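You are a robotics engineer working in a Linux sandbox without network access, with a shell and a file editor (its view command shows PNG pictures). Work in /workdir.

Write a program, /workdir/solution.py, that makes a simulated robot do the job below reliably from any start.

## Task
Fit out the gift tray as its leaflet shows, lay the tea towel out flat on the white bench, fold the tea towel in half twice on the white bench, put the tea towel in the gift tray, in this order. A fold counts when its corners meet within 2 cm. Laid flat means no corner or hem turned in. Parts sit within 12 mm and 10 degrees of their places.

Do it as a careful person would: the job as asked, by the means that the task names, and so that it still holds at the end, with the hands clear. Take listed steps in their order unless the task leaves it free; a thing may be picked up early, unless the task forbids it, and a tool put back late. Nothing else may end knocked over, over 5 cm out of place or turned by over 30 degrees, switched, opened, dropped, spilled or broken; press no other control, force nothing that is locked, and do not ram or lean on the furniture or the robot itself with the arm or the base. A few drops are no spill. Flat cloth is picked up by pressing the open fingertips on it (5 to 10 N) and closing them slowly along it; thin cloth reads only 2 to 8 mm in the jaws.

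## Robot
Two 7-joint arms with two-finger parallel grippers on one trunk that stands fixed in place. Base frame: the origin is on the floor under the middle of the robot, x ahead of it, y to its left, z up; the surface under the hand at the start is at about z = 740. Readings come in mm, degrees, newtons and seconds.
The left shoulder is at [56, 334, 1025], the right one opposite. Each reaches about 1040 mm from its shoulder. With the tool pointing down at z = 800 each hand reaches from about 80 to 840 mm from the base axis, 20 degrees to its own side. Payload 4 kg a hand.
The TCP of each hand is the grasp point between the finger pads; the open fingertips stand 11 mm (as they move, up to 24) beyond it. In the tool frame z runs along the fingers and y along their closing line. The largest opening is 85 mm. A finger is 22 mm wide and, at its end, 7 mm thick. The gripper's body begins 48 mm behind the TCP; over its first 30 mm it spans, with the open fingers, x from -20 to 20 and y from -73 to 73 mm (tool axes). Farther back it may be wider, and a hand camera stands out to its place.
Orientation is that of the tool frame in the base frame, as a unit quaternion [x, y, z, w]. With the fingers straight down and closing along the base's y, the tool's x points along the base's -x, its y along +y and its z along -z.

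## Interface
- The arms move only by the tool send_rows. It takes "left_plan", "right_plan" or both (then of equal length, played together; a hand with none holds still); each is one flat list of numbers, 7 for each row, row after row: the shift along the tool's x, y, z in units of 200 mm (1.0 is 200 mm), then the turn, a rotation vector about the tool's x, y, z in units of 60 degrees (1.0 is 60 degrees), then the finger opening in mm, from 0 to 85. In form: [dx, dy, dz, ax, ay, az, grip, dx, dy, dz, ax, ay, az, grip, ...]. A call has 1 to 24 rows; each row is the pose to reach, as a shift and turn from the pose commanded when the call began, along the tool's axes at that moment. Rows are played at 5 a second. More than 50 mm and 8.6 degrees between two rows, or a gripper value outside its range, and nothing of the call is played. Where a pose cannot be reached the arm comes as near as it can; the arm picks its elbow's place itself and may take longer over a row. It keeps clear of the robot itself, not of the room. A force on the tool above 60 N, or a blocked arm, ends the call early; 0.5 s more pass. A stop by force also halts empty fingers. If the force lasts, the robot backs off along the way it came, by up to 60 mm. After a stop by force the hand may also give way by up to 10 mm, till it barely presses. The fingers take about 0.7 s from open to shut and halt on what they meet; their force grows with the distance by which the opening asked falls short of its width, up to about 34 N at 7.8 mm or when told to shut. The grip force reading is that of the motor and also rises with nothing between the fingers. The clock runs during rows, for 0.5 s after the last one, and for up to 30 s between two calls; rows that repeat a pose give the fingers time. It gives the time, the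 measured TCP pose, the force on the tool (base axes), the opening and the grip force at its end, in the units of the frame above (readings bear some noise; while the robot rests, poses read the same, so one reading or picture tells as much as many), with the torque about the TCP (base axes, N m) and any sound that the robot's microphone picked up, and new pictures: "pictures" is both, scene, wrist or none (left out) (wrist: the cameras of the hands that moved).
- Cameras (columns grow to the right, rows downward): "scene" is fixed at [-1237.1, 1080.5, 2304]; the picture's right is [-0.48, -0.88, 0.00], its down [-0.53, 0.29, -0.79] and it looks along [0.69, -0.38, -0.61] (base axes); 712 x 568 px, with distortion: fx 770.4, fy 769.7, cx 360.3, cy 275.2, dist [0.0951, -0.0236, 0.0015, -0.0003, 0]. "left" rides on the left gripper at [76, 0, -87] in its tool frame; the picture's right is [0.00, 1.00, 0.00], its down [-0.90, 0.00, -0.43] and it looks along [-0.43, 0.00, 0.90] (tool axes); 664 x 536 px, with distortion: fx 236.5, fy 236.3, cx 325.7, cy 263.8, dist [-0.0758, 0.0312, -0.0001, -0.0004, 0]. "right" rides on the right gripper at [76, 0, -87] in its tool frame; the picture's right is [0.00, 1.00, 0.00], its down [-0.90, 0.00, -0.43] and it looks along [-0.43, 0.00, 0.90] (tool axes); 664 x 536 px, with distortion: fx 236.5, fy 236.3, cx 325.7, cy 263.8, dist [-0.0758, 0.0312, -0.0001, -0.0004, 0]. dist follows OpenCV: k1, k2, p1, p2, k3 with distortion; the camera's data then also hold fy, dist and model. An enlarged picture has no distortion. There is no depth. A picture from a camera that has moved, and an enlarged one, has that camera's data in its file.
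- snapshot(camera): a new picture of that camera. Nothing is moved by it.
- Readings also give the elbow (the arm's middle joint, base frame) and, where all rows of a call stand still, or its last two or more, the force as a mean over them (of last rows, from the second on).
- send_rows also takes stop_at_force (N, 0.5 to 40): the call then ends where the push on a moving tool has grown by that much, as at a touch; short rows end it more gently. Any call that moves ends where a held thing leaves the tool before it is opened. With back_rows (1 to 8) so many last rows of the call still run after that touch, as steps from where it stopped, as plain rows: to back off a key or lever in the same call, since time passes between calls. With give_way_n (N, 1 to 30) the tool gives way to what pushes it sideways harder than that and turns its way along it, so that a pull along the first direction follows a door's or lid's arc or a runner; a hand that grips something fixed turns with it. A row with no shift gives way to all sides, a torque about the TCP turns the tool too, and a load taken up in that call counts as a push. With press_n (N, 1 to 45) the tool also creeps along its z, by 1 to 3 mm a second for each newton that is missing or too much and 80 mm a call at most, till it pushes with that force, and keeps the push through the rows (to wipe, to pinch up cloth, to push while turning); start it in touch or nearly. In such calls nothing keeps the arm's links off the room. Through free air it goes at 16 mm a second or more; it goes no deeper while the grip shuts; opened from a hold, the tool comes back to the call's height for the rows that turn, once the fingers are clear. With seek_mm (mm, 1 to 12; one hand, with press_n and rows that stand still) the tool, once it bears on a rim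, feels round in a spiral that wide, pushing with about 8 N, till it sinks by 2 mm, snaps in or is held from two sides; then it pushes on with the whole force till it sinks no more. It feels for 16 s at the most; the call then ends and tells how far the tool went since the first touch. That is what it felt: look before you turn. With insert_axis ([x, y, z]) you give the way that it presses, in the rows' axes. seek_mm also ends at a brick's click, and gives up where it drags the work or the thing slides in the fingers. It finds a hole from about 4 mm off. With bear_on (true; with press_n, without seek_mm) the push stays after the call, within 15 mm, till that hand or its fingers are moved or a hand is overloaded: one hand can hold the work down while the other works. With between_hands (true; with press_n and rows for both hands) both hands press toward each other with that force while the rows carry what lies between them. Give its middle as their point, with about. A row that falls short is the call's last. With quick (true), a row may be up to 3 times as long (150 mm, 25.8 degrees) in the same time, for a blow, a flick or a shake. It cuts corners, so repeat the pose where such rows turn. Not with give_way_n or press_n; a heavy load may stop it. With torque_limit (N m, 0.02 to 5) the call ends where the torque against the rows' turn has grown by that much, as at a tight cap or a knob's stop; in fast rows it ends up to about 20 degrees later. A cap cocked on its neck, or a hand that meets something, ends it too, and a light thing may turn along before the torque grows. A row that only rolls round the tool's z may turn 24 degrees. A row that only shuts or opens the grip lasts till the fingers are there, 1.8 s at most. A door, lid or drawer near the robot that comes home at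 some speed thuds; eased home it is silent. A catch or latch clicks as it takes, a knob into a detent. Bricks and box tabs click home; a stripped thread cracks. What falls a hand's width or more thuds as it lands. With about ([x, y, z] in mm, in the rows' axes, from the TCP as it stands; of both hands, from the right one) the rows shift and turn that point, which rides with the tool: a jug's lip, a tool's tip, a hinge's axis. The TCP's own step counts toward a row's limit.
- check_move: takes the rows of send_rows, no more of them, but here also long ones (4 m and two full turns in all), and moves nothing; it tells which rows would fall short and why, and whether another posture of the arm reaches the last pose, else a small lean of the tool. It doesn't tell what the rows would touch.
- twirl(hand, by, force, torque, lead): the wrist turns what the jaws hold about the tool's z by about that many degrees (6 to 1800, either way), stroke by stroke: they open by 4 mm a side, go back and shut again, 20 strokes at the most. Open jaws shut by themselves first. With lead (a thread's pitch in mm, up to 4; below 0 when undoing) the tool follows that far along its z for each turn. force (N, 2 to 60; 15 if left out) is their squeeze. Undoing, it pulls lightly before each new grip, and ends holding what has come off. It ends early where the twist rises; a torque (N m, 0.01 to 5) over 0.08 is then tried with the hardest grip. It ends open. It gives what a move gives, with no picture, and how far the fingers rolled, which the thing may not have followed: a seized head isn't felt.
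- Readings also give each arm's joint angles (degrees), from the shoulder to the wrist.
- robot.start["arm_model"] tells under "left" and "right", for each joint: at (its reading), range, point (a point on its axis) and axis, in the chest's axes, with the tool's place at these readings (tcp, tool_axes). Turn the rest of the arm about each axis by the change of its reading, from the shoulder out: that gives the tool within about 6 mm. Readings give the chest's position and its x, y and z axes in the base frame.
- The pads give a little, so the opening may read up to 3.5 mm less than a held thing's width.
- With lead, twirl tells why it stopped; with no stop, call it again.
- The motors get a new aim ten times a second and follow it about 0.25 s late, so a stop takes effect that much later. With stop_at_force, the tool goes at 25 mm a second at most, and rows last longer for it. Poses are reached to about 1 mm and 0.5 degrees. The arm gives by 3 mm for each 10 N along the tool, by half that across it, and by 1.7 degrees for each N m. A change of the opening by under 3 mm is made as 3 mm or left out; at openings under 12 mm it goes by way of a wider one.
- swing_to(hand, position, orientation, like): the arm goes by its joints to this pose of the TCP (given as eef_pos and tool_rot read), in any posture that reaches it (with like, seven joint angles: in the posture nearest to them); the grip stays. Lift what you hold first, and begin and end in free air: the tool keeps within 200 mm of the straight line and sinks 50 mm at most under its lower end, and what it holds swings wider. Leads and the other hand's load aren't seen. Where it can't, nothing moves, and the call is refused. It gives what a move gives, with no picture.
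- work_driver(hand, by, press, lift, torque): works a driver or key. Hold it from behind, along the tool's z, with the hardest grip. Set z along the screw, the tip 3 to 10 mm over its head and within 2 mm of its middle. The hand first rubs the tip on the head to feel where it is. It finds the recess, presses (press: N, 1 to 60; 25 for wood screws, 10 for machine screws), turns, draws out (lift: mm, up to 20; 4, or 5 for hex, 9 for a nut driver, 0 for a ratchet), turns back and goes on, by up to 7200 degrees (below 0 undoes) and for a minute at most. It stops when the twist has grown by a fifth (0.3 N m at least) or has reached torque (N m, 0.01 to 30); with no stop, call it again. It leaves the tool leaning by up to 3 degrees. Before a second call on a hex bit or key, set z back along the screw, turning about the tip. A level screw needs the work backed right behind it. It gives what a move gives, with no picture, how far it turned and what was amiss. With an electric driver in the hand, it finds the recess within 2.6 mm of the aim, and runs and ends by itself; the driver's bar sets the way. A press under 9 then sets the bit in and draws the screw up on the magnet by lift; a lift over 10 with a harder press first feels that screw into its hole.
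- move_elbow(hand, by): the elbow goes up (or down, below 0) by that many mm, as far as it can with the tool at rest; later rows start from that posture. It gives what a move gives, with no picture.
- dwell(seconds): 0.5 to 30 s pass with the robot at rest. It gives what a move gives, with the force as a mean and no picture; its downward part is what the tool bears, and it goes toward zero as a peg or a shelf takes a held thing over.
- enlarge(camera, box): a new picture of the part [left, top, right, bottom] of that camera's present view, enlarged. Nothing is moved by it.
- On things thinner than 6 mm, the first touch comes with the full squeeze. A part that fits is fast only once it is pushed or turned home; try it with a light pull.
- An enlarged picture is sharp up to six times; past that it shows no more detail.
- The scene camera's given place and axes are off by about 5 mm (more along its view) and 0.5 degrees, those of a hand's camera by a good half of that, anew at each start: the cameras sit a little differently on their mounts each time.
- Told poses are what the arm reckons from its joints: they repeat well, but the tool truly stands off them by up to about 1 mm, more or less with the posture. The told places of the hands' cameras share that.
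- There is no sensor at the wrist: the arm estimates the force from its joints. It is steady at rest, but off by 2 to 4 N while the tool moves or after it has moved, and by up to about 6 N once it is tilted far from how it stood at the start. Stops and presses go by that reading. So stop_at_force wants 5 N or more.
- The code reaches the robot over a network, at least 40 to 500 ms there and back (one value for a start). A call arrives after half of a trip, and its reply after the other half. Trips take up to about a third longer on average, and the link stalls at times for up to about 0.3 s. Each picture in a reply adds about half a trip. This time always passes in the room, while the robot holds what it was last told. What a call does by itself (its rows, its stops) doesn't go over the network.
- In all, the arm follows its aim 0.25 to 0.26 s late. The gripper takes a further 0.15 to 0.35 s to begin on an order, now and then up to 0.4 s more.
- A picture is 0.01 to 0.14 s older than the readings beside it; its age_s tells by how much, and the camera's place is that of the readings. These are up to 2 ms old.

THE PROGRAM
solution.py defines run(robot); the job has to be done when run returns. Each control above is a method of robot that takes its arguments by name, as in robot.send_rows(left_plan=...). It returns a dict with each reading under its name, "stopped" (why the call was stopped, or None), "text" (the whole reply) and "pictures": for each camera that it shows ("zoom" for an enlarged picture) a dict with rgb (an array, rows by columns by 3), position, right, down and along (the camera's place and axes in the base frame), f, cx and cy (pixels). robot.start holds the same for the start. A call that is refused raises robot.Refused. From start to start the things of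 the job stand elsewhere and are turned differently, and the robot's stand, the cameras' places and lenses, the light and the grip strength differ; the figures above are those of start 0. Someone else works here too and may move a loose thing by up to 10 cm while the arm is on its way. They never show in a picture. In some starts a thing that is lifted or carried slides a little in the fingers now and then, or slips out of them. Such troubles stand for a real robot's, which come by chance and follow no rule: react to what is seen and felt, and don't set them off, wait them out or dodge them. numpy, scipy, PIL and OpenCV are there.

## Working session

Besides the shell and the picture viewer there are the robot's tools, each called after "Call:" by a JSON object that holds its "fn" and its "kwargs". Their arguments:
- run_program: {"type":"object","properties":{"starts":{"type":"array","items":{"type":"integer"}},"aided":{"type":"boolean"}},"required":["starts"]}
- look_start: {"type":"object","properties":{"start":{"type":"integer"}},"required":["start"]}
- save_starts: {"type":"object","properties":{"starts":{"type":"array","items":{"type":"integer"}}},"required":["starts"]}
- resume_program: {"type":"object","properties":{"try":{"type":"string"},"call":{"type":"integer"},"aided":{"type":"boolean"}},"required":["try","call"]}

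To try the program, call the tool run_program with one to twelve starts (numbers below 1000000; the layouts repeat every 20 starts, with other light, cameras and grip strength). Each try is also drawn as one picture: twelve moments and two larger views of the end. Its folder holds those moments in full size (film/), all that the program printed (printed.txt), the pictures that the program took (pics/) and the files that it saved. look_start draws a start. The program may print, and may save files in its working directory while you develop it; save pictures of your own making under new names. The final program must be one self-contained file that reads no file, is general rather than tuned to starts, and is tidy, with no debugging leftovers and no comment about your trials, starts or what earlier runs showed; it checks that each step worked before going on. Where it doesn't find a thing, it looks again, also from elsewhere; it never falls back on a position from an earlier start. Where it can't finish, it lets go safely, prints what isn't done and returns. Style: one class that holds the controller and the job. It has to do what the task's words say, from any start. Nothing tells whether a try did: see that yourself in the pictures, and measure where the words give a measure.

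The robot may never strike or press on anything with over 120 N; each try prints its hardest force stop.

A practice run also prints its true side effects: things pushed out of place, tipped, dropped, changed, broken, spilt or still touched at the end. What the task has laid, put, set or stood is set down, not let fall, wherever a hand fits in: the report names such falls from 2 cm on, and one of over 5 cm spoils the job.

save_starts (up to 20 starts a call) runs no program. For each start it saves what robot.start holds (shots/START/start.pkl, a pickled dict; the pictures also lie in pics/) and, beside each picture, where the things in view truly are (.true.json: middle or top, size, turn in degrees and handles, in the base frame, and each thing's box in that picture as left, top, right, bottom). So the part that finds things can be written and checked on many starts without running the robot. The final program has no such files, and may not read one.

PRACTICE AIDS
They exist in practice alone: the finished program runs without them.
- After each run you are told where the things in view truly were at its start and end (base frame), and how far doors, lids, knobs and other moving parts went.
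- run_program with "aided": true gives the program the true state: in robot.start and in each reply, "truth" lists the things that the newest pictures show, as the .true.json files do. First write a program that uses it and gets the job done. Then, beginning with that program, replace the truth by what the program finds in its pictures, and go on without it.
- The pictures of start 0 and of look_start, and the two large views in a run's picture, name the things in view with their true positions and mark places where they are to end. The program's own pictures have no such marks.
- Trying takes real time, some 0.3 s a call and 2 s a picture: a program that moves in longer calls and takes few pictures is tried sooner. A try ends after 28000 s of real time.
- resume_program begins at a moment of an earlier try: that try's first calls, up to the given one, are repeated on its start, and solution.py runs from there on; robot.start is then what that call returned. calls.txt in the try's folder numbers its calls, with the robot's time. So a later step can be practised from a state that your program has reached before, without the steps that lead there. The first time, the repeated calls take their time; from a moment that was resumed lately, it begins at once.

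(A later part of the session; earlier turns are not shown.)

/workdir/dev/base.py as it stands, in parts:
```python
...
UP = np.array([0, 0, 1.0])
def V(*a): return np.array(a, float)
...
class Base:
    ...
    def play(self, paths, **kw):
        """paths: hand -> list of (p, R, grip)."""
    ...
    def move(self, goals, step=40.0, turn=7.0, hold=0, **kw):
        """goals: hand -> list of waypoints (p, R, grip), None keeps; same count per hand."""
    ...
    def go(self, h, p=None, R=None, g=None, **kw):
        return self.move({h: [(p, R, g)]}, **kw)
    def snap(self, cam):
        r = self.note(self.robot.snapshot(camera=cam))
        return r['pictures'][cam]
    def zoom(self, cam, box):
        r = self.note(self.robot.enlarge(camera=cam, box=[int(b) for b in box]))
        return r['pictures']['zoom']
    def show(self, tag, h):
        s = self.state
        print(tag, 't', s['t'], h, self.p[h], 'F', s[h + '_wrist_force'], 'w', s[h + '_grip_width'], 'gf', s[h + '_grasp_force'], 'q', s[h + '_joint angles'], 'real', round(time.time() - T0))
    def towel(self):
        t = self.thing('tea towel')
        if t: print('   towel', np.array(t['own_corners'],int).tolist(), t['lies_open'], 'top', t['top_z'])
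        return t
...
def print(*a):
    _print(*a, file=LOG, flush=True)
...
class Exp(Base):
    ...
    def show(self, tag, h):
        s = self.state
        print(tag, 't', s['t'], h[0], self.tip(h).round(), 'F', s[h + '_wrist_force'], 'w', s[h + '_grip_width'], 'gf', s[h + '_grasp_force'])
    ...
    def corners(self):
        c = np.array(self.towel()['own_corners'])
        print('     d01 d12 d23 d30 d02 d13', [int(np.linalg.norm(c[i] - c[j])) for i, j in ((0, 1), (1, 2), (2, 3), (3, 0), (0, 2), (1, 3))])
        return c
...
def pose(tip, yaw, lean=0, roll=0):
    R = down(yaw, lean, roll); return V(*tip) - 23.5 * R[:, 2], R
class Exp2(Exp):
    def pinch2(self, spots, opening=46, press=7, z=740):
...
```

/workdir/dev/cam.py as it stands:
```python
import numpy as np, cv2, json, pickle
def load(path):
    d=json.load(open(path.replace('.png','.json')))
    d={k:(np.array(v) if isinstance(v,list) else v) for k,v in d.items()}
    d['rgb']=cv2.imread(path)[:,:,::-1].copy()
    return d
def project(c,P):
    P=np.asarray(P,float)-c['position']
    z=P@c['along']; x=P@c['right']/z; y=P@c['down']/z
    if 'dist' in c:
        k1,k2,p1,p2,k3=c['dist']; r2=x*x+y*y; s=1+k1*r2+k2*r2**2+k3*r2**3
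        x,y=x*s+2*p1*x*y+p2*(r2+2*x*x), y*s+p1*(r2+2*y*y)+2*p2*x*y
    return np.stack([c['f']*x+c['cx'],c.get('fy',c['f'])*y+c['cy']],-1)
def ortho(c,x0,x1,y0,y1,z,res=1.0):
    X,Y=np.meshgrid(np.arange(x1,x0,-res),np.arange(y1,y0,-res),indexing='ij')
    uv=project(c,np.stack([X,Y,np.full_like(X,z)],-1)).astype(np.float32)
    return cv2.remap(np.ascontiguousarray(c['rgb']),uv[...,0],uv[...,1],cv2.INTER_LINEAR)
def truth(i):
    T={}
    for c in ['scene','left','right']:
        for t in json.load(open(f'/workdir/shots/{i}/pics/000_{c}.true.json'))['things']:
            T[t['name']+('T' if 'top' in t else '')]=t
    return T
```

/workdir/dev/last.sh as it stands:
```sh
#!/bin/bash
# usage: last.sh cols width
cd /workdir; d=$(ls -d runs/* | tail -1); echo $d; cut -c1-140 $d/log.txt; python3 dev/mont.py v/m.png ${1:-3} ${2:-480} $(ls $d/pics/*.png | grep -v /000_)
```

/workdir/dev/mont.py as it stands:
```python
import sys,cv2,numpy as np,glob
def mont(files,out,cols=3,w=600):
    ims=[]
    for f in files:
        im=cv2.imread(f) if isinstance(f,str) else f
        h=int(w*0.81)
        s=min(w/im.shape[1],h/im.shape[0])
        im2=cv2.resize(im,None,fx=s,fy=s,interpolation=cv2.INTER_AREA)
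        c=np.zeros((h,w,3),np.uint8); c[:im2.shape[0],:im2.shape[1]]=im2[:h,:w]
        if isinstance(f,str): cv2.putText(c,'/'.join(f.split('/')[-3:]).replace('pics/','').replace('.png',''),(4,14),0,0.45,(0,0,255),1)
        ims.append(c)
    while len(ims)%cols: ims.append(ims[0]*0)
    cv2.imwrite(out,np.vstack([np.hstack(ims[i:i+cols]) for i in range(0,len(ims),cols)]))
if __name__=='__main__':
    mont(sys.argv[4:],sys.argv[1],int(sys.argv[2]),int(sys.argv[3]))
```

View /workdir/v/m.png

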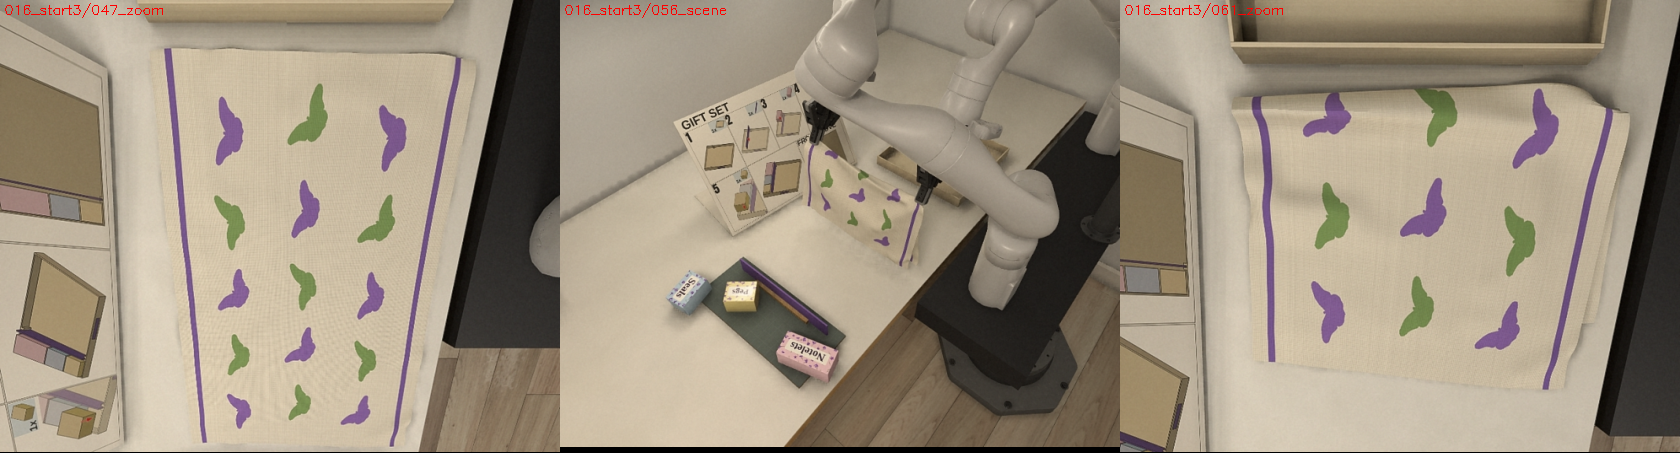

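```bash
cd /workdir; cat >> dev/base.py <<'EOF'
    def wipe(self, spots, press=6):
        """spots: hand -> (from, to, yaw, lean, roll)."""
        self.move({h: [pose((*s[0], 820), *s[2:]) + (0,), pose((*s[0], 750), *s[2:])] for h, s in spots.items()})
        n = int(max(np.linalg.norm(s[1] - s[0]) for s in spots.values()) / 12) + 2
        rows = {h: [(self.p[h], self.R[h], 0)] * 4 + [(self.p[h] + V(*(s[1] - s[0]) * k, 0), self.R[h], 0) for k in np.linspace(0, 1, n)[1:]] for h, s in spots.items()}
        self.play(rows, press_n=press)
        for h in spots: self.show('wiped', h)
        self.move({h: [(self.p[h] + UP * 70,)] for h in spots})
EOF
cat > dev/e11.py <<'EOF'
class Job(Exp2):
    def view(self, y=400, yaw=90):
        self.move({'right': [pose((400, -50, 950), -90)], 'left': [pose((400, y, 1080), yaw)]})
        self.zoom('left', [200, 20, 460, 250]); return self.corners()
    def run(self):
        self.go('left', *pose((500, 330, 950), 10))
        self.go('right', *pose((260, 230, 900), 0))
        self.wipe({'right': (V(232, 290), V(232, 250), 0), 'left': (V(492, 290), V(492, 250), 0)})
        self.snap('scene'); c = self.corners()
        mn, mf = c[3, 1] - 214, c[0, 1] - 216
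        self.pinch2({'right': ((c[3, 0] + 19, mn), 0, 0), 'left': ((c[0, 0] - 19, mf), 0, 0)})
        m = mn
        def way(pts, **k):
            self.move({'right': [pose((c[3, 0] + 18, m + dy, 740 + z), 0, 0, r) for dy, z, r in pts], 'left': [pose((c[0, 0] - 18, m + dy, 740 + z), 0, 0, 0) for dy, z, r in pts]}, step=25, **k)
        way([(0, 60, -10), (50, 245, -25)], hold=2)
        self.snap('scene'); self.corners()
        way([(10, 200, -20), (-140, 60, -5), (-165, 12, 0)])
        self.corners()
        self.move({h: [(None, None, 18), (self.p[h] + V(0, -10, 15),), (self.p[h] + V(0, -12, 110),)] for h in self.p})
        self.view(380)
def run(robot):
    Job(robot).run()
EOF
cat dev/base.py dev/e11.py > solution.py
```

```text
(no output)
```

Call:
{"fn": "resume_program", "kwargs": {"try": "010_start3", "call": 31, "aided": true}}

```text
start 3: the program ran to its end; ended at 131 s after 14 calls; force stops 0; side effects: none; picture: runs/017_start3/film.png
truly, at the start (base frame, mm): purple card divider middle [390.0, 653.0, 767.0], turned -90.0 degrees; pink notelet box middle [252.0, 717.0, 767.0], turned -72.0 degrees; blue seal box middle [549.0, 777.0, 766.0], turned 9.0 degrees; yellow peg box middle [455.0, 711.0, 767.0], turned -50.0 degrees; tea towel middle [476.0, 426.0, 760.0], its own corners [[461.0, 511.0, 741.0], [356.0, 417.0, 741.0], [591.0, 390.0, 754.0], [513.0, 546.0, 756.0]], 27% lying open; white bench top [580.0, 330.0, 740.0], turned -90.0 degrees; gift tray top [380.0, -12.0, 744.0], turned -90.0 degrees; gift tray middle [380.0, 20.0, 755.0], turned -90.0 degrees; gift set leaflet middle [683.0, 383.0, 873.0], turned -98.0 degrees; gift parts board middle [390.0, 698.0, 748.0], turned -90.0 degrees
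truly, at the end (base frame, mm): purple card divider middle [390.0, 653.0, 767.0], turned -90.0 degrees; pink notelet box middle [252.0, 717.0, 767.0], turned -72.0 degrees; blue seal box middle [549.0, 777.0, 766.0], turned 9.0 degrees; yellow peg box middle [455.0, 711.0, 767.0], turned -50.0 degrees; tea towel middle [361.0, 270.0, 742.0], its own corners [[517.0, 379.0, 746.0], [519.0, 370.0, 744.0], [205.0, 367.0, 743.0], [203.0, 376.0, 745.0]], 50% lying open; white bench top [580.0, 330.0, 740.0], turned -90.0 degrees; gift tray top [380.0, -12.0, 744.0], turned -90.0 degrees; gift tray middle [380.0, 20.0, 755.0], turned -90.0 degrees; gift set leaflet middle [683.0, 383.0, 873.0], turned -98.0 degrees
```

```bash
cd /workdir; bash dev/last.sh 4 420
```

```text
runs/017_start3
wiped t 107.8 r [231. 252. 742.] F [0.3, 1.7, 4.6] w 0.0 gf 27.3
wiped t 107.8 l [493. 251. 742.] F [-0.1, 2.9, 3.6] w 0.0 gf 30.3
   towel [[520, 573, 741], [515, 157, 741], [218, 147, 741], [206, 573, 743]] 0.96 top 763.0
     d01 d12 d23 d30 d02 d13 [416, 297, 426, 314, 522, 518]
pinched t 117.2 r [226. 361. 742.] F [1.1, -1.5, 7.5] w 2.4 gf 38.0
     [70.6, 75.7, -28.7, 28.5, 28.1, 79.0, 95.7] [200.9, 51.9, 1131.0]
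pinched t 117.2 l [502. 356. 742.] F [0.2, 0.0, 7.0] w 2.4 gf 37.8
     [-37.9, 58.1, -58.1, 106.0, 62.4, 54.8, 130.3] [334.0, 553.8, 1252.0]
  short right 5.6 [ 222.4  398.5 1001. ] [ 224.   399.1 1006.3] 
   towel [[515, 429, 778], [513, 426, 778], [210, 410, 777], [203, 413, 785]] 0.06 top 995.0
     d01 d12 d23 d30 d02 d13 [3, 303, 11, 312, 305, 310]
   towel [[517, 379, 746], [519, 370, 744], [205, 368, 743], [203, 376, 745]] 0.46 top 770.0
     d01 d12 d23 d30 d02 d13 [9, 314, 8, 314, 312, 316]
   towel [[517, 379, 746], [519, 370, 744], [205, 367, 743], [203, 376, 745]] 0.5 top 759.0
     d01 d12 d23 d30 d02 d13 [9, 314, 9, 314, 312, 316]
```

View /workdir/v/m.png

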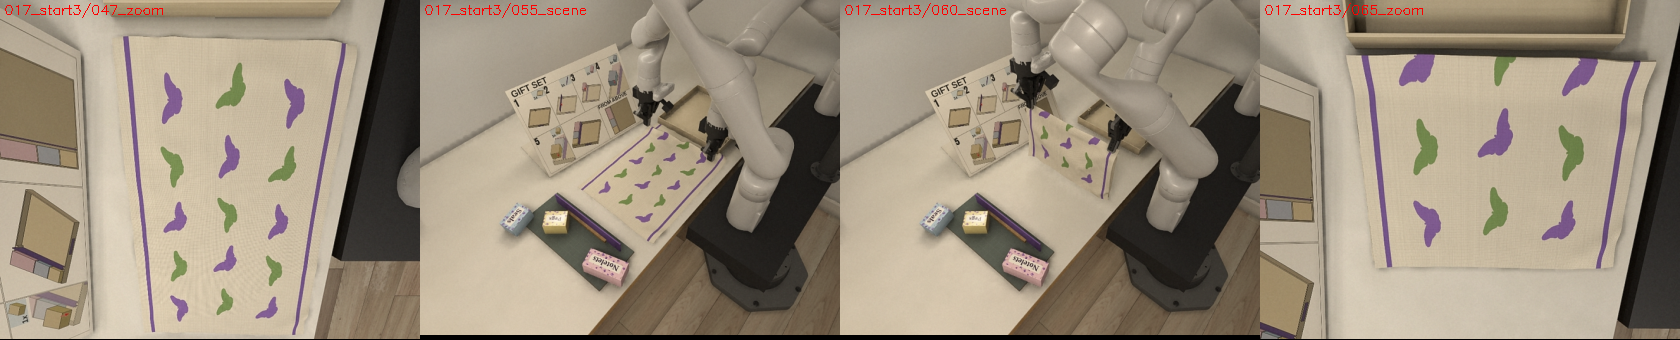

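```bash
cd /workdir; tail -2 runs/017_start3/calls.txt; cat > dev/e12.py <<'EOF'
class Job(Exp2):
    def corners(self):
        c = np.array(self.towel()['own_corners'])
        print('     d01 d12 d23 d30 d02 d13', [int(np.linalg.norm(c[i] - c[j])) for i, j in ((0, 1), (1, 2), (2, 3), (3, 0), (0, 2), (1, 3))])
        return c
    def run(self):
        self.go('left', *pose((400, 400, 950), 180)); self.go('left', *pose((380, 380, 900), 270))
        yl, yr, m = 357, 187, 361
        self.pinch2({'right': ((m, yr), -90, 0), 'left': ((m, yl), 270, 0)})
        def way(pts, **k):
            self.move({'right': [pose((x, yr - 1, 740 + z), -90) for x, z in pts], 'left': [pose((x, yl + 1, 740 + z), 270) for x, z in pts]}, step=25, **k)
        way([(m, 60), (m - 30, 182)], hold=2)
        self.snap('scene'); self.corners()
        way([(m, 145), (m + 100, 45), (m + 120, 13)])
        self.move({h: [(None, None, 20), (self.p[h] + V(10, 0, 15),), (self.p[h] + V(12, 0, 110),)] for h in self.p})
        self.move({'left': [pose((400, 180, 1050), 270)], 'right': [pose((400, -50, 950), -90)]})
        self.zoom('left', [200, 20, 460, 250]); self.corners()
        self.go('left', *pose((m + 120, yl, 900), 270))
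        self.pinch2({'right': ((m + 116, yr), -90, 0), 'left': ((m + 116, yl), 270, 0)})
        way([(m + 100, 60), (m + 60, 230)], hold=2)
        self.snap('scene'); self.corners()
        d = (yl - yr) / 2 + 1
        def pair(x, y, z, a, r=0):
            u = V(-np.sin(np.radians(a)), np.cos(np.radians(a)), 0) * d
            return {'left': pose(V(x, y, z) + u, 270 + a, 0, r), 'right': pose(V(x, y, z) - u, -90 + a, 0, r)}
        def run(pts, **k): self.move({h: [pair(*p)[h] for p in pts] for h in self.p}, step=25, **k)
        tx, ty = 380, 20
        run([(m + 60 + (tx - m - 60) * s, (yl + yr) / 2 + (ty - 100 - (yl + yr) / 2) * s, 970, -90 * s, -15 * s) for s in np.linspace(0, 1, 7)[1:]], hold=2)
        self.snap('scene'); self.corners()
        run([(tx, ty - 112, 915, -90, -15), (tx, ty - 85, 885, -90, -15), (tx, ty + 10, 790, -90, -5), (tx, ty + 30, 758, -90, 0)])
        self.move({h: [(None, None, 20), (self.p[h] + V(0, 5, 15),), (self.p[h] + V(0, 5, 110),)] for h in self.p})
        self.move({'left': [pose((400, 300, 1050), 180)], 'right': [pose((380, -50, 1050), -180)]})
        self.zoom('right', [200, 80, 460, 310]); self.corners()
def run(robot):
    Job(robot).run()
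EOF
cat dev/base.py dev/e12.py > solution.py
```

```text
44 130.7 s send_rows
45 130.8 s enlarge
```

Call:
{"fn": "resume_program", "kwargs": {"try": "017_start3", "call": 45, "aided": true}}

```text
start 3: the program ran to its end; ended at 190 s after 21 calls; force stops 0; side effects: none; picture: runs/018_start3/film.png
truly, at the start (base frame, mm): purple card divider middle [390.0, 653.0, 767.0], turned -90.0 degrees; pink notelet box middle [252.0, 717.0, 767.0], turned -72.0 degrees; blue seal box middle [549.0, 777.0, 766.0], turned 9.0 degrees; yellow peg box middle [455.0, 711.0, 767.0], turned -50.0 degrees; tea towel middle [476.0, 426.0, 760.0], its own corners [[461.0, 511.0, 741.0], [356.0, 417.0, 741.0], [591.0, 390.0, 754.0], [513.0, 546.0, 756.0]], 27% lying open; white bench top [580.0, 330.0, 740.0], turned -90.0 degrees; gift tray top [380.0, -12.0, 744.0], turned -90.0 degrees; gift tray middle [380.0, 20.0, 755.0], turned -90.0 degrees; gift set leaflet middle [683.0, 383.0, 873.0], turned -98.0 degrees; gift parts board middle [390.0, 698.0, 748.0], turned -90.0 degrees
truly, at the end (base frame, mm): purple card divider middle [390.0, 653.0, 767.0], turned -90.0 degrees; pink notelet box middle [252.0, 717.0, 767.0], turned -72.0 degrees; blue seal box middle [549.0, 777.0, 766.0], turned 9.0 degrees; yellow peg box middle [455.0, 711.0, 767.0], turned -50.0 degrees; tea towel middle [362.0, 32.0, 755.0], its own corners [[440.0, -57.0, 756.0], [418.0, -63.0, 748.0], [452.0, -46.0, 745.0], [458.0, -38.0, 745.0]], 19% lying open; white bench top [580.0, 330.0, 740.0], turned -90.0 degrees; gift tray top [380.0, -12.0, 744.0], turned -90.0 degrees; gift tray middle [380.0, 20.0, 755.0], turned -90.0 degrees; gift set leaflet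 middle [683.0, 383.0, 873.0], turned -98.0 degrees
```

```bash
cd /workdir; bash dev/last.sh 3 520
```

```text
runs/018_start3
pinched t 149.0 r [362. 188. 743.] F [0.7, 1.1, 7.3] w 2.4 gf 37.3
     [54.6, 56.3, -10.0, 70.6, 10.1, 54.0, 23.8] [266.9, -48.0, 1258.9]
pinched t 149.0 l [361. 357. 743.] F [-3.0, 1.2, 7.1] w 2.8 gf 15.5
     [-12.8, 32.9, -10.1, 133.2, 21.8, 15.3, -106.6] [281.1, 386.1, 1378.8]
   towel [[359, 365, 784], [351, 351, 777], [323, 362, 777], [318, 364, 778]] 0.09 top 937.0
     d01 d12 d23 d30 d02 d13 [17, 30, 5, 41, 36, 35]
   towel [[413, 362, 741], [387, 352, 741], [386, 364, 746], [385, 365, 741]] 0.26 top 783.0
     d01 d12 d23 d30 d02 d13 [27, 13, 5, 28, 27, 13]
pinched t 170.7 r [478. 190. 746.] F [1.2, 1.5, 7.3] w 7.1 gf 30.7
     [47.2, 64.7, -10.5, 50.1, 10.3, 65.4, 34.3] [322.0, -54.9, 1206.1]
pinched t 170.7 l [477. 356. 745.] F [-1.7, 1.0, 7.3] w 10.4 gf 38.5
     [-14.6, 40.4, -15.3, 111.1, 18.9, 31.0, -103.4] [321.0, 404.1, 1346.0]
  short right 6.8 [419.7 184.4 987. ] [421.  186.  993.5] 
   towel [[433, 334, 835], [417, 312, 824], [415, 347, 838], [414, 349, 837]] 0.09 top 986.0
     d01 d12 d23 d30 d02 d13 [29, 37, 2, 24, 22, 39]
   towel [[440, -99, 839], [416, -86, 826], [452, -81, 839], [456, -82, 839]] 0.08 top 993.0
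     d01 d12 d23 d30 d02 d13 [30, 38, 4, 23, 21, 42]
   towel [[440, -57, 756], [418, -63, 748], [452, -46, 745], [458, -38, 745]] 0.19 top 798.0
     d01 d12 d23 d30 d02 d13 [24, 38, 10, 28, 19, 47]
```

View /workdir/v/m.png

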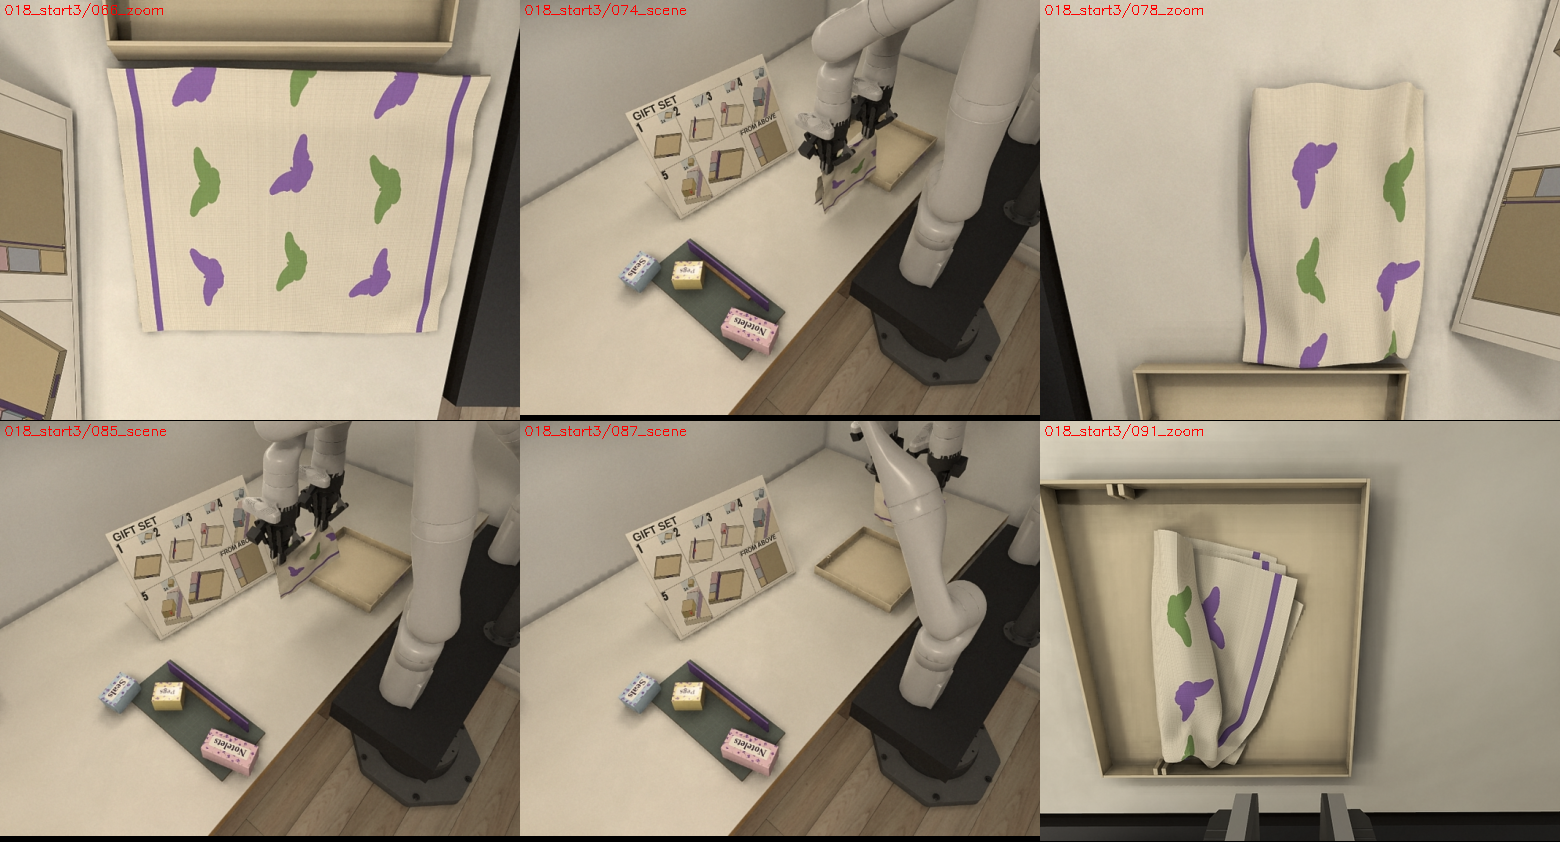

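```bash
cd /workdir; tail -21 runs/018_start3/calls.txt | tr '\n' ';'; cat > dev/e12.py <<'EOF'
class Job(Exp2):
    def run(self):
        yl, yr, m = 357, 187, 361
        def way(pts, **k):
            self.move({'right': [pose((x, yr - 1, 740 + z), -90, 0, r) for x, z, r in pts], 'left': [pose((x, yl + 1, 740 + z), 270, 0, r) for x, z, r in pts]}, step=25, **k)
        way([(m, 60, 0), (m - 60, 175, 0)], hold=2)
        self.corners()
        way([(m - 60, 160, 0), (m - 10, 132, 0), (m + 130, 25, -20), (m + 145, 14, -20)])
        self.corners()
        self.move({h: [(None, None, 16), (self.p[h] + V(18, 0, 14),), (self.p[h] + V(25, 0, 110),)] for h in self.p})
        self.move({'left': [pose((400, 180, 1050), 270)], 'right': [pose((400, -50, 950), -90)]})
        self.zoom('left', [200, 20, 460, 250]); self.corners(); self.zoom('scene', [290, 190, 440, 320])
def run(robot):
    Job(robot).run()
EOF
cat dev/base.py dev/e12.py > solution.py
```

```text
46 134.2 s send_rows;47 137.4 s send_rows;48 140.6 s send_rows;49 149.0 s send_rows;50 151.9 s send_rows;51 152.0 s snapshot;52 154.8 s send_rows;53 156.8 s send_rows;54 159.7 s send_rows;55 159.8 s enlarge;56 162.7 s send_rows;57 166.0 s send_rows;58 170.7 s send_rows;59 174.4 s send_rows;60 174.6 s snapshot;61 179.9 s send_rows;62 180.0 s snapshot;63 183.5 s send_rows;64 187.1 s send_rows;65 189.4 s send_rows;66 189.5 s enlarge;
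```

Call:
{"fn": "resume_program", "kwargs": {"try": "018_start3", "call": 49, "aided": true}}

```text
start 3: the program ran to its end; ended at 160 s after 6 calls; force stops 0; side effects: none; picture: runs/019_start3/film.png
truly, at the start (base frame, mm): purple card divider middle [390.0, 653.0, 767.0], turned -90.0 degrees; pink notelet box middle [252.0, 717.0, 767.0], turned -72.0 degrees; blue seal box middle [549.0, 777.0, 766.0], turned 9.0 degrees; yellow peg box middle [455.0, 711.0, 767.0], turned -50.0 degrees; tea towel middle [476.0, 426.0, 760.0], its own corners [[461.0, 511.0, 741.0], [356.0, 417.0, 741.0], [591.0, 390.0, 754.0], [513.0, 546.0, 756.0]], 27% lying open; white bench top [580.0, 330.0, 740.0], turned -90.0 degrees; gift tray top [380.0, -12.0, 744.0], turned -90.0 degrees; gift tray middle [380.0, 20.0, 755.0], turned -90.0 degrees; gift set leaflet middle [683.0, 383.0, 873.0], turned -98.0 degrees; gift parts board middle [390.0, 698.0, 748.0], turned -90.0 degrees
truly, at the end (base frame, mm): purple card divider middle [390.0, 653.0, 767.0], turned -90.0 degrees; pink notelet box middle [252.0, 717.0, 767.0], turned -72.0 degrees; blue seal box middle [549.0, 777.0, 766.0], turned 9.0 degrees; yellow peg box middle [455.0, 711.0, 767.0], turned -50.0 degrees; tea towel middle [457.0, 266.0, 746.0], its own corners [[425.0, 364.0, 741.0], [392.0, 341.0, 741.0], [377.0, 366.0, 741.0], [366.0, 369.0, 743.0]], 27% lying open; white bench top [580.0, 330.0, 740.0], turned -90.0 degrees; gift tray top [380.0, -12.0, 744.0], turned -90.0 degrees; gift tray middle [380.0, 20.0, 755.0], turned -90.0 degrees; gift set leaflet middle [683.0, 383.0, 873.0], turned -98.0 degrees
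```

```bash
cd /workdir; bash dev/last.sh 2 520
```

```text
runs/019_start3
   towel [[334, 367, 778], [328, 350, 770], [294, 361, 770], [289, 364, 770]] 0.09 top 930.0
     d01 d12 d23 d30 d02 d13 [19, 35, 5, 45, 41, 41]
   towel [[424, 364, 741], [391, 341, 741], [376, 366, 741], [364, 368, 742]] 0.25 top 770.0
     d01 d12 d23 d30 d02 d13 [40, 29, 12, 60, 48, 38]
   towel [[425, 364, 741], [392, 341, 741], [377, 366, 741], [366, 369, 743]] 0.27 top 771.0
     d01 d12 d23 d30 d02 d13 [40, 29, 11, 59, 48, 38]
```

View /workdir/v/m.png

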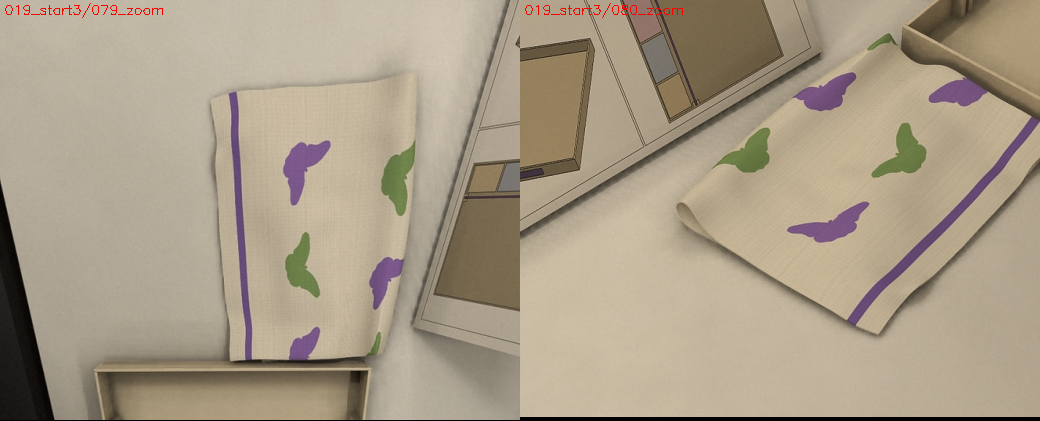

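```bash
cd /workdir; python3 - <<'EOF'
s=open('dev/e12.py').read()
s=s.replace("way([(m, 60, 0), (m - 60, 175, 0)], hold=2)\n        self.corners()","way([(m, 60, 0), (m - 40, 175, -15), (165, 175, -40)], hold=2)\n        self.corners()\n        way([(160, 110, -40)])\n        self.corners(); self.snap('scene')")
s=s.replace("way([(m - 60, 160, 0), (m - 10, 132, 0), (m + 130, 25, -20), (m + 145, 14, -20)])","way([(240, 90, -40), (340, 35, -30), (400, 14, -20)])")
open('dev/e12.py','w').write(s)
EOF
cat dev/base.py dev/e12.py > solution.py
```

```text
(no output)
```

Call:
{"fn": "resume_program", "kwargs": {"try": "018_start3", "call": 49, "aided": true}}

```text
start 3: the program ran to its end; ended at 162 s after 8 calls; force stops 0; side effects: none; picture: runs/020_start3/film.png
truly, at the start (base frame, mm): purple card divider middle [390.0, 653.0, 767.0], turned -90.0 degrees; pink notelet box middle [252.0, 717.0, 767.0], turned -72.0 degrees; blue seal box middle [549.0, 777.0, 766.0], turned 9.0 degrees; yellow peg box middle [455.0, 711.0, 767.0], turned -50.0 degrees; tea towel middle [476.0, 426.0, 760.0], its own corners [[461.0, 511.0, 741.0], [356.0, 417.0, 741.0], [591.0, 390.0, 754.0], [513.0, 546.0, 756.0]], 27% lying open; white bench top [580.0, 330.0, 740.0], turned -90.0 degrees; gift tray top [380.0, -12.0, 744.0], turned -90.0 degrees; gift tray middle [380.0, 20.0, 755.0], turned -90.0 degrees; gift set leaflet middle [683.0, 383.0, 873.0], turned -98.0 degrees; gift parts board middle [390.0, 698.0, 748.0], turned -90.0 degrees
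truly, at the end (base frame, mm): purple card divider middle [390.0, 653.0, 767.0], turned -90.0 degrees; pink notelet box middle [252.0, 717.0, 767.0], turned -72.0 degrees; blue seal box middle [549.0, 777.0, 766.0], turned 9.0 degrees; yellow peg box middle [455.0, 711.0, 767.0], turned -50.0 degrees; tea towel middle [282.0, 297.0, 756.0], its own corners [[339.0, 390.0, 742.0], [331.0, 369.0, 741.0], [309.0, 395.0, 741.0], [300.0, 399.0, 741.0]], 19% lying open; white bench top [580.0, 330.0, 740.0], turned -90.0 degrees; gift tray top [380.0, -12.0, 744.0], turned -90.0 degrees; gift tray middle [380.0, 20.0, 755.0], turned -90.0 degrees; gift set leaflet middle [683.0, 383.0, 873.0], turned -98.0 degrees
```

```bash
cd /workdir; bash dev/last.sh 3 520
```

```text
runs/020_start3
  short right 117.7 [267.6 184.9 932.9] [149.9 186.  933. ] 
  short left 136.8 [286.7 357.5 934.3] [149.9 358.  933. ] 
   towel [[341, 361, 784], [325, 344, 771], [303, 362, 769], [301, 364, 769]] 0.1 top 928.0
     d01 d12 d23 d30 d02 d13 [26, 28, 2, 42, 40, 31]
  short right 118.7 [249.8 186.4 923.6] [144.9 186.  868. ] 
  short left 156.3 [286.4 356.7 934.3] [144.9 358.  868. ] 
   towel [[325, 361, 780], [321, 343, 770], [288, 369, 770], [286, 371, 770]] 0.09 top 928.0
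     d01 d12 d23 d30 d02 d13 [20, 42, 2, 41, 39, 44]
  short right 198.6 [245.  187.1 909.6] [392.  186.  776.1] 
  short left 189.9 [286.1 356.2 933.7] [392.  358.  776.1] 
   towel [[329, 363, 781], [324, 353, 770], [294, 376, 770], [292, 377, 770]] 0.09 top 926.0
     d01 d12 d23 d30 d02 d13 [15, 37, 2, 41, 38, 40]
   towel [[339, 390, 742], [331, 369, 741], [309, 395, 741], [300, 399, 741]] 0.19 top 800.0
     d01 d12 d23 d30 d02 d13 [22, 34, 9, 40, 30, 43]
```

View /workdir/v/m.png

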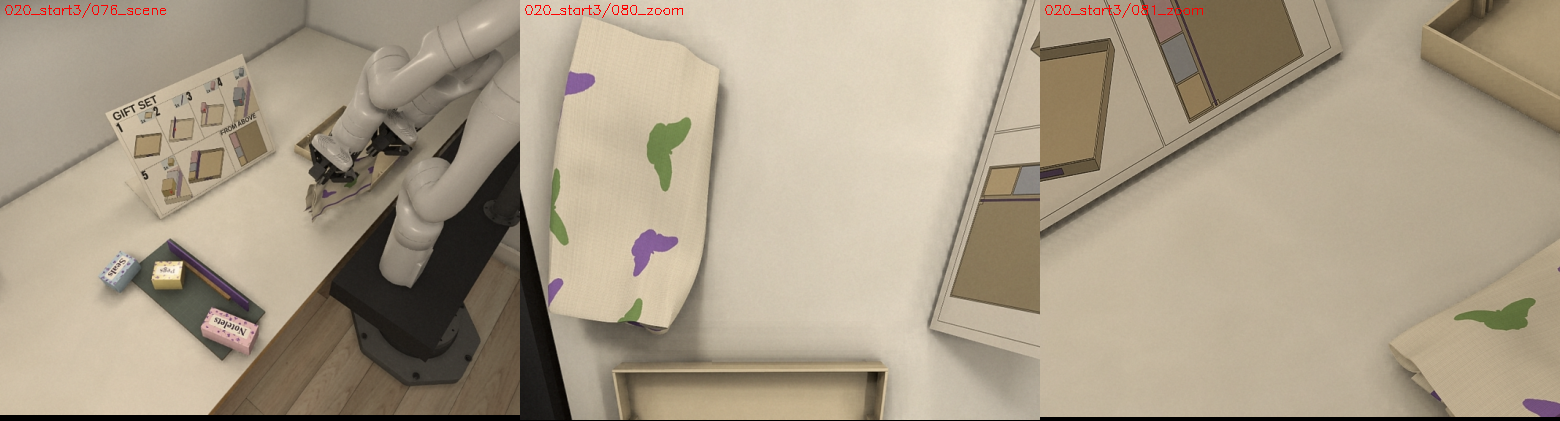

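```bash
cd /workdir; cat > dev/e13.py <<'EOF'
class Job(Exp2):
    def run(self):
        h = 'left'
        self.go(h, *pose((400, 400, 1000), 180))
        self.go(h, *pose((400, 92, 850), 180), 14)
        c = self.snap(h)
        self.zoom(h, [270, 90, 382, 180]); self.zoom(h, [270, 280, 382, 370])
        self.go(h, *pose((200, 92, 850), 180)); self.zoom(h, [270, 130, 382, 220])
        self.go(h, *pose((380, 92, 900), 90)); self.zoom('scene', [330, 120, 530, 280])
        self.go(h, *pose((390, 653, 900), 180)); self.snap(h)
        print(self.truth)
def run(robot):
    Job(robot).run()
EOF
cat dev/base.py dev/e13.py > solution.py
```

```text
(no output)
```

Call:
{"fn": "resume_program", "kwargs": {"try": "017_start3", "call": 45, "aided": true}}

```text
start 3: the program ran to its end; ended at 147 s after 11 calls; force stops 0; side effects: none; picture: runs/021_start3/film.png
truly, at the start (base frame, mm): purple card divider middle [390.0, 653.0, 767.0], turned -90.0 degrees; pink notelet box middle [252.0, 717.0, 767.0], turned -72.0 degrees; blue seal box middle [549.0, 777.0, 766.0], turned 9.0 degrees; yellow peg box middle [455.0, 711.0, 767.0], turned -50.0 degrees; tea towel middle [476.0, 426.0, 760.0], its own corners [[461.0, 511.0, 741.0], [356.0, 417.0, 741.0], [591.0, 390.0, 754.0], [513.0, 546.0, 756.0]], 27% lying open; white bench top [580.0, 330.0, 740.0], turned -90.0 degrees; gift tray top [380.0, -12.0, 744.0], turned -90.0 degrees; gift tray middle [380.0, 20.0, 755.0], turned -90.0 degrees; gift set leaflet middle [683.0, 383.0, 873.0], turned -98.0 degrees; gift parts board middle [390.0, 698.0, 748.0], turned -90.0 degrees
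truly, at the end (base frame, mm): purple card divider middle [390.0, 653.0, 767.0], turned -90.0 degrees; pink notelet box middle [252.0, 717.0, 767.0], turned -72.0 degrees; blue seal box middle [549.0, 777.0, 766.0], turned 9.0 degrees; yellow peg box middle [455.0, 711.0, 767.0], turned -50.0 degrees; tea towel middle [361.0, 270.0, 742.0], its own corners [[517.0, 379.0, 746.0], [519.0, 370.0, 744.0], [205.0, 367.0, 743.0], [203.0, 376.0, 745.0]], 50% lying open; white bench top [580.0, 330.0, 740.0], turned -90.0 degrees; gift tray top [380.0, -12.0, 744.0], turned -90.0 degrees; gift parts board middle [390.0, 698.0, 748.0], turned -90.0 degrees; gift tray middle [380.0, 20.0, 755.0], turned -90.0 degrees; gift set leaflet middle [683.0, 383.0, 873.0], turned -98.0 degrees
```

```bash
cd /workdir; d=$(ls -d runs/* | tail -1); python3 dev/mont.py v/m.png 3 600 $(ls $d/pics/*.png | tail -6); cut -c1-200 $d/log.txt
```

```text
  short left 8.9 [377.8  98.2 917.5] [380.   92.  923.5] 
  short left 23.3 [386.3 645.3 945.2] [390.  653.  923.5] 
[{'name': 'purple card divider', 'centre': [390.0, 653.0, 767.0], 'size': [3.0, 263.0, 42.0], 'yaw': -90.0, 'tilt': 0, 'foot_top_z': [746.0, 788.0]}, {'name': 'pink notelet box', 'centre': [252.0, 717
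```

View /workdir/v/m.png

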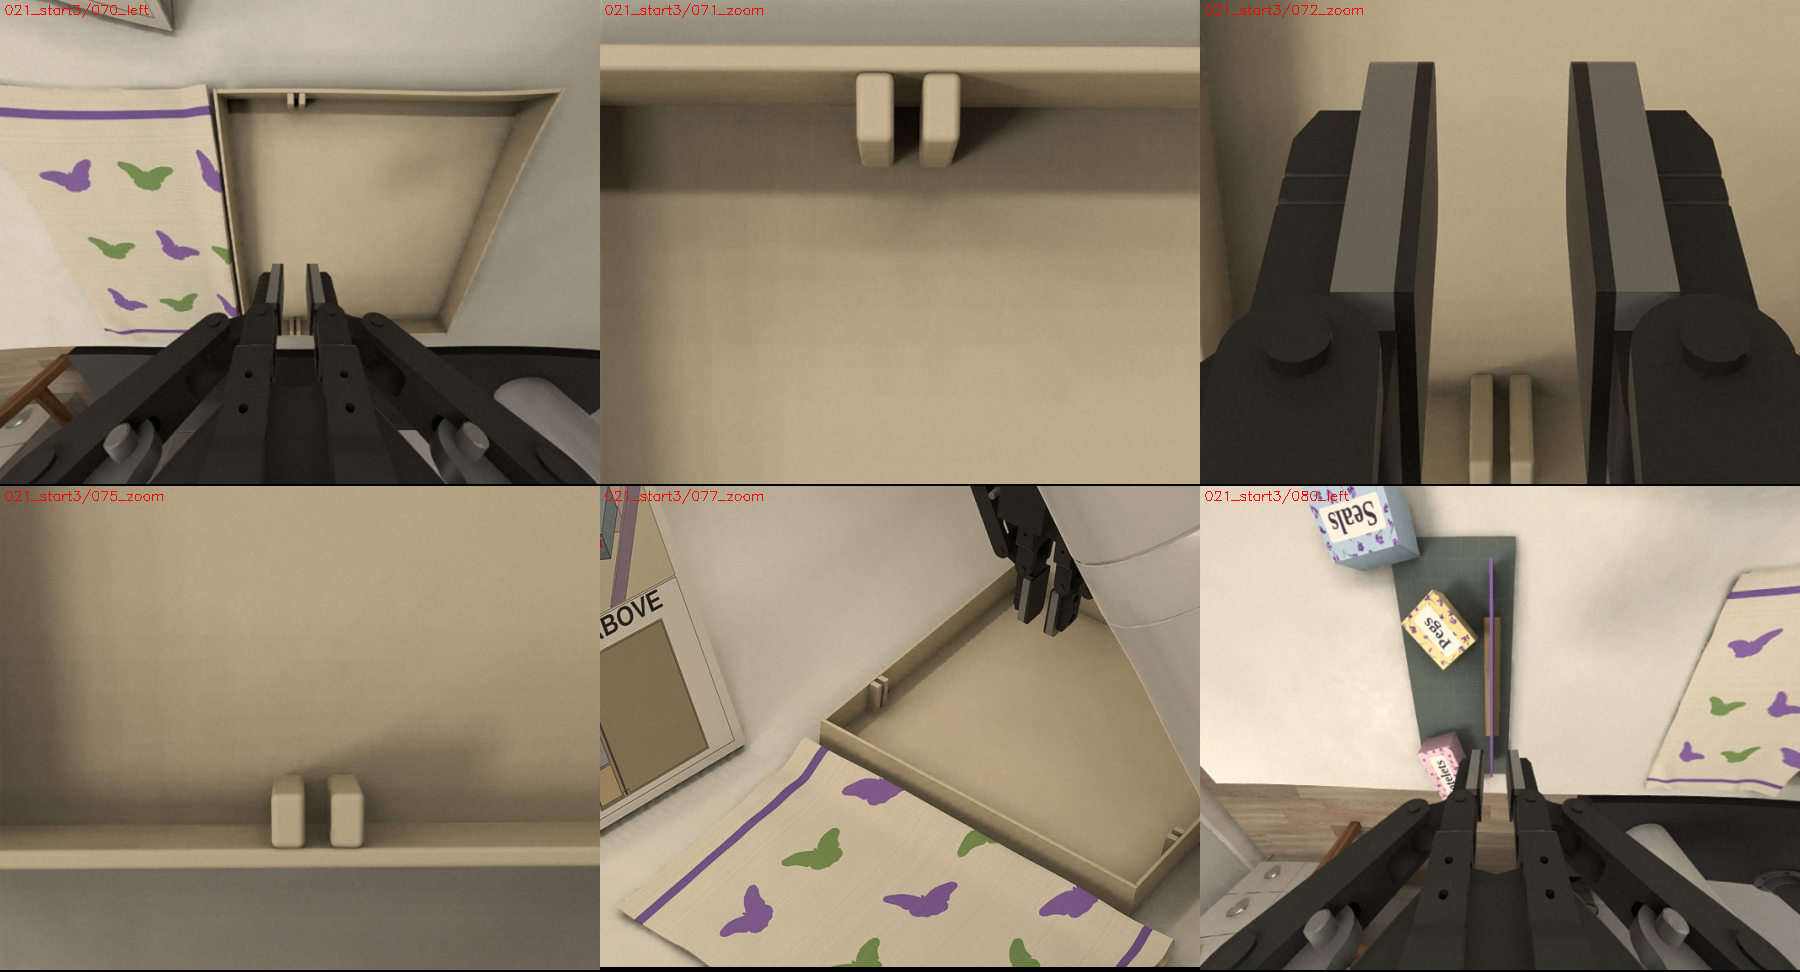

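```bash
cd /workdir/dev; cat >> cam.py <<'EOF'
def ray(c,u,v):
    x=(u-c['cx'])/c['f']; y=(v-c['cy'])/c.get('fy',c['f'])
    if 'dist' in c:
        x,y=cv2.undistortPoints(np.array([[[x,y]]],float),np.eye(3),np.array(c['dist'],float))[0,0]
    return c['along']+x*c['right']+y*c['down']
def hit(c,u,v,z):
    d=ray(c,u,v); return c['position']+d*(z-c['position'][2])/d[2]
EOF
python3 -c "
from cam import *
np.set_printoptions(precision=2,suppress=True)
d='/workdir/runs/021_start3/pics/'
a=load(d+'071_zoom.png'); b=load(d+'075_zoom.png'); c=load(d+'072_zoom.png')
print({k:v for k,v in a.items() if k!='rgb'}); print(b['position'])
s=664/600
for z in (764,768,770):
  print(z,[hit(a,u*s,v*s,z)[:2] for u,v in ((258,135),(893-600,135),(922-600,135),(959-600,135),(300,45),(300,70),(275,74))])
  print(z,[hit(b,u*s,v*s,z)[:2] for u,v in ((271,310),(304,310),(331,310),(363,310),(300,365),(300,380),(290,360))])
  print(z,[hit(c,u*s,v*s,z)[:2] for u,v in ((270,440),(291,440),(310,440),(331,440))])
"; tail -11 ../runs/021_start3/calls.txt | tr '\n' ';'; cat ../runs/021_start3/pics/070_left.json
```

```text
{'position': array([475.8,  91.4, 960.4]), 'right': array([ 0., -1.,  0.]), 'down': array([-0.9 , -0.  ,  0.43]), 'along': array([-0.43, -0.  , -0.9 ]), 'f': 1325.0, 'cx': 329.7, 'cy': 1010.6, 'age_s': 0.094}
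[275.5  92.7 959.8]
764 [array([501.37,  96.79]), array([501.38,  91.94]), array([501.39,  87.92]), array([501.4 ,  82.79]), array([511.65,  91.  ]), array([508.86,  90.99]), array([508.4 ,  94.39])]
764 [array([251.16,  96.81]), array([251.13,  91.77]), array([251.1 ,  87.64]), array([251.08,  82.75]), array([242.94,  92.42]), array([240.65,  92.43]), array([243.7 ,  93.97])]
764 [array([253.82,  96.88]), array([253.82,  92.27]), array([253.82,  88.09]), array([253.83,  83.48])]
768 [array([500.85,  96.68]), array([500.86,  91.93]), array([500.87,  87.99]), array([500.88,  82.96]), array([510.92,  91.01]), array([508.18,  91.  ]), array([507.73,  94.33])]
768 [array([251.65,  96.73]), array([251.63,  91.79]), array([251.6 ,  87.75]), array([251.57,  82.96]), array([243.6 ,  92.43]), array([241.36,  92.44]), array([244.35,  93.95])]
768 [array([258.34,  96.77]), array([258.34,  92.25]), array([258.35,  88.16]), array([258.35,  83.64])]
770 [array([500.59,  96.63]), array([500.6 ,  91.92]), array([500.61,  88.02]), array([500.62,  83.05]), array([510.56,  91.01]), array([507.85,  91.  ]), array([507.4,  94.3])]
770 [array([251.9 ,  96.69]), array([251.87,  91.8 ]), array([251.85,  87.8 ]), array([251.82,  83.06]), array([243.93,  92.43]), array([241.71,  92.44]), array([244.68,  93.93])]
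770 [array([260.6 ,  96.71]), array([260.6 ,  92.24]), array([260.61,  88.2 ]), array([260.61,  83.72])]
46 134.2 s send_rows;47 136.7 s send_rows;48 136.9 s snapshot;49 137.1 s enlarge;50 137.3 s enlarge;51 139.2 s send_rows;52 139.3 s enlarge;53 142.6 s send_rows;54 142.8 s enlarge;55 147.0 s send_rows;56 147.2 s snapshot;{"position": [476.0, 91.6, 960.5], "right": [0.0022, -1.0, 0.0006], "down": [-0.9016, -0.0018, 0.4325], "along": [-0.4325, -0.0016, -0.9016], "f": 236.5, "cx": 325.7, "cy": 263.8, "fy": 236.3, "dist": [-0.0758, 0.0312, -0.0001, -0.0004, 0], "model": "radial", "age_s": 0.087}
```

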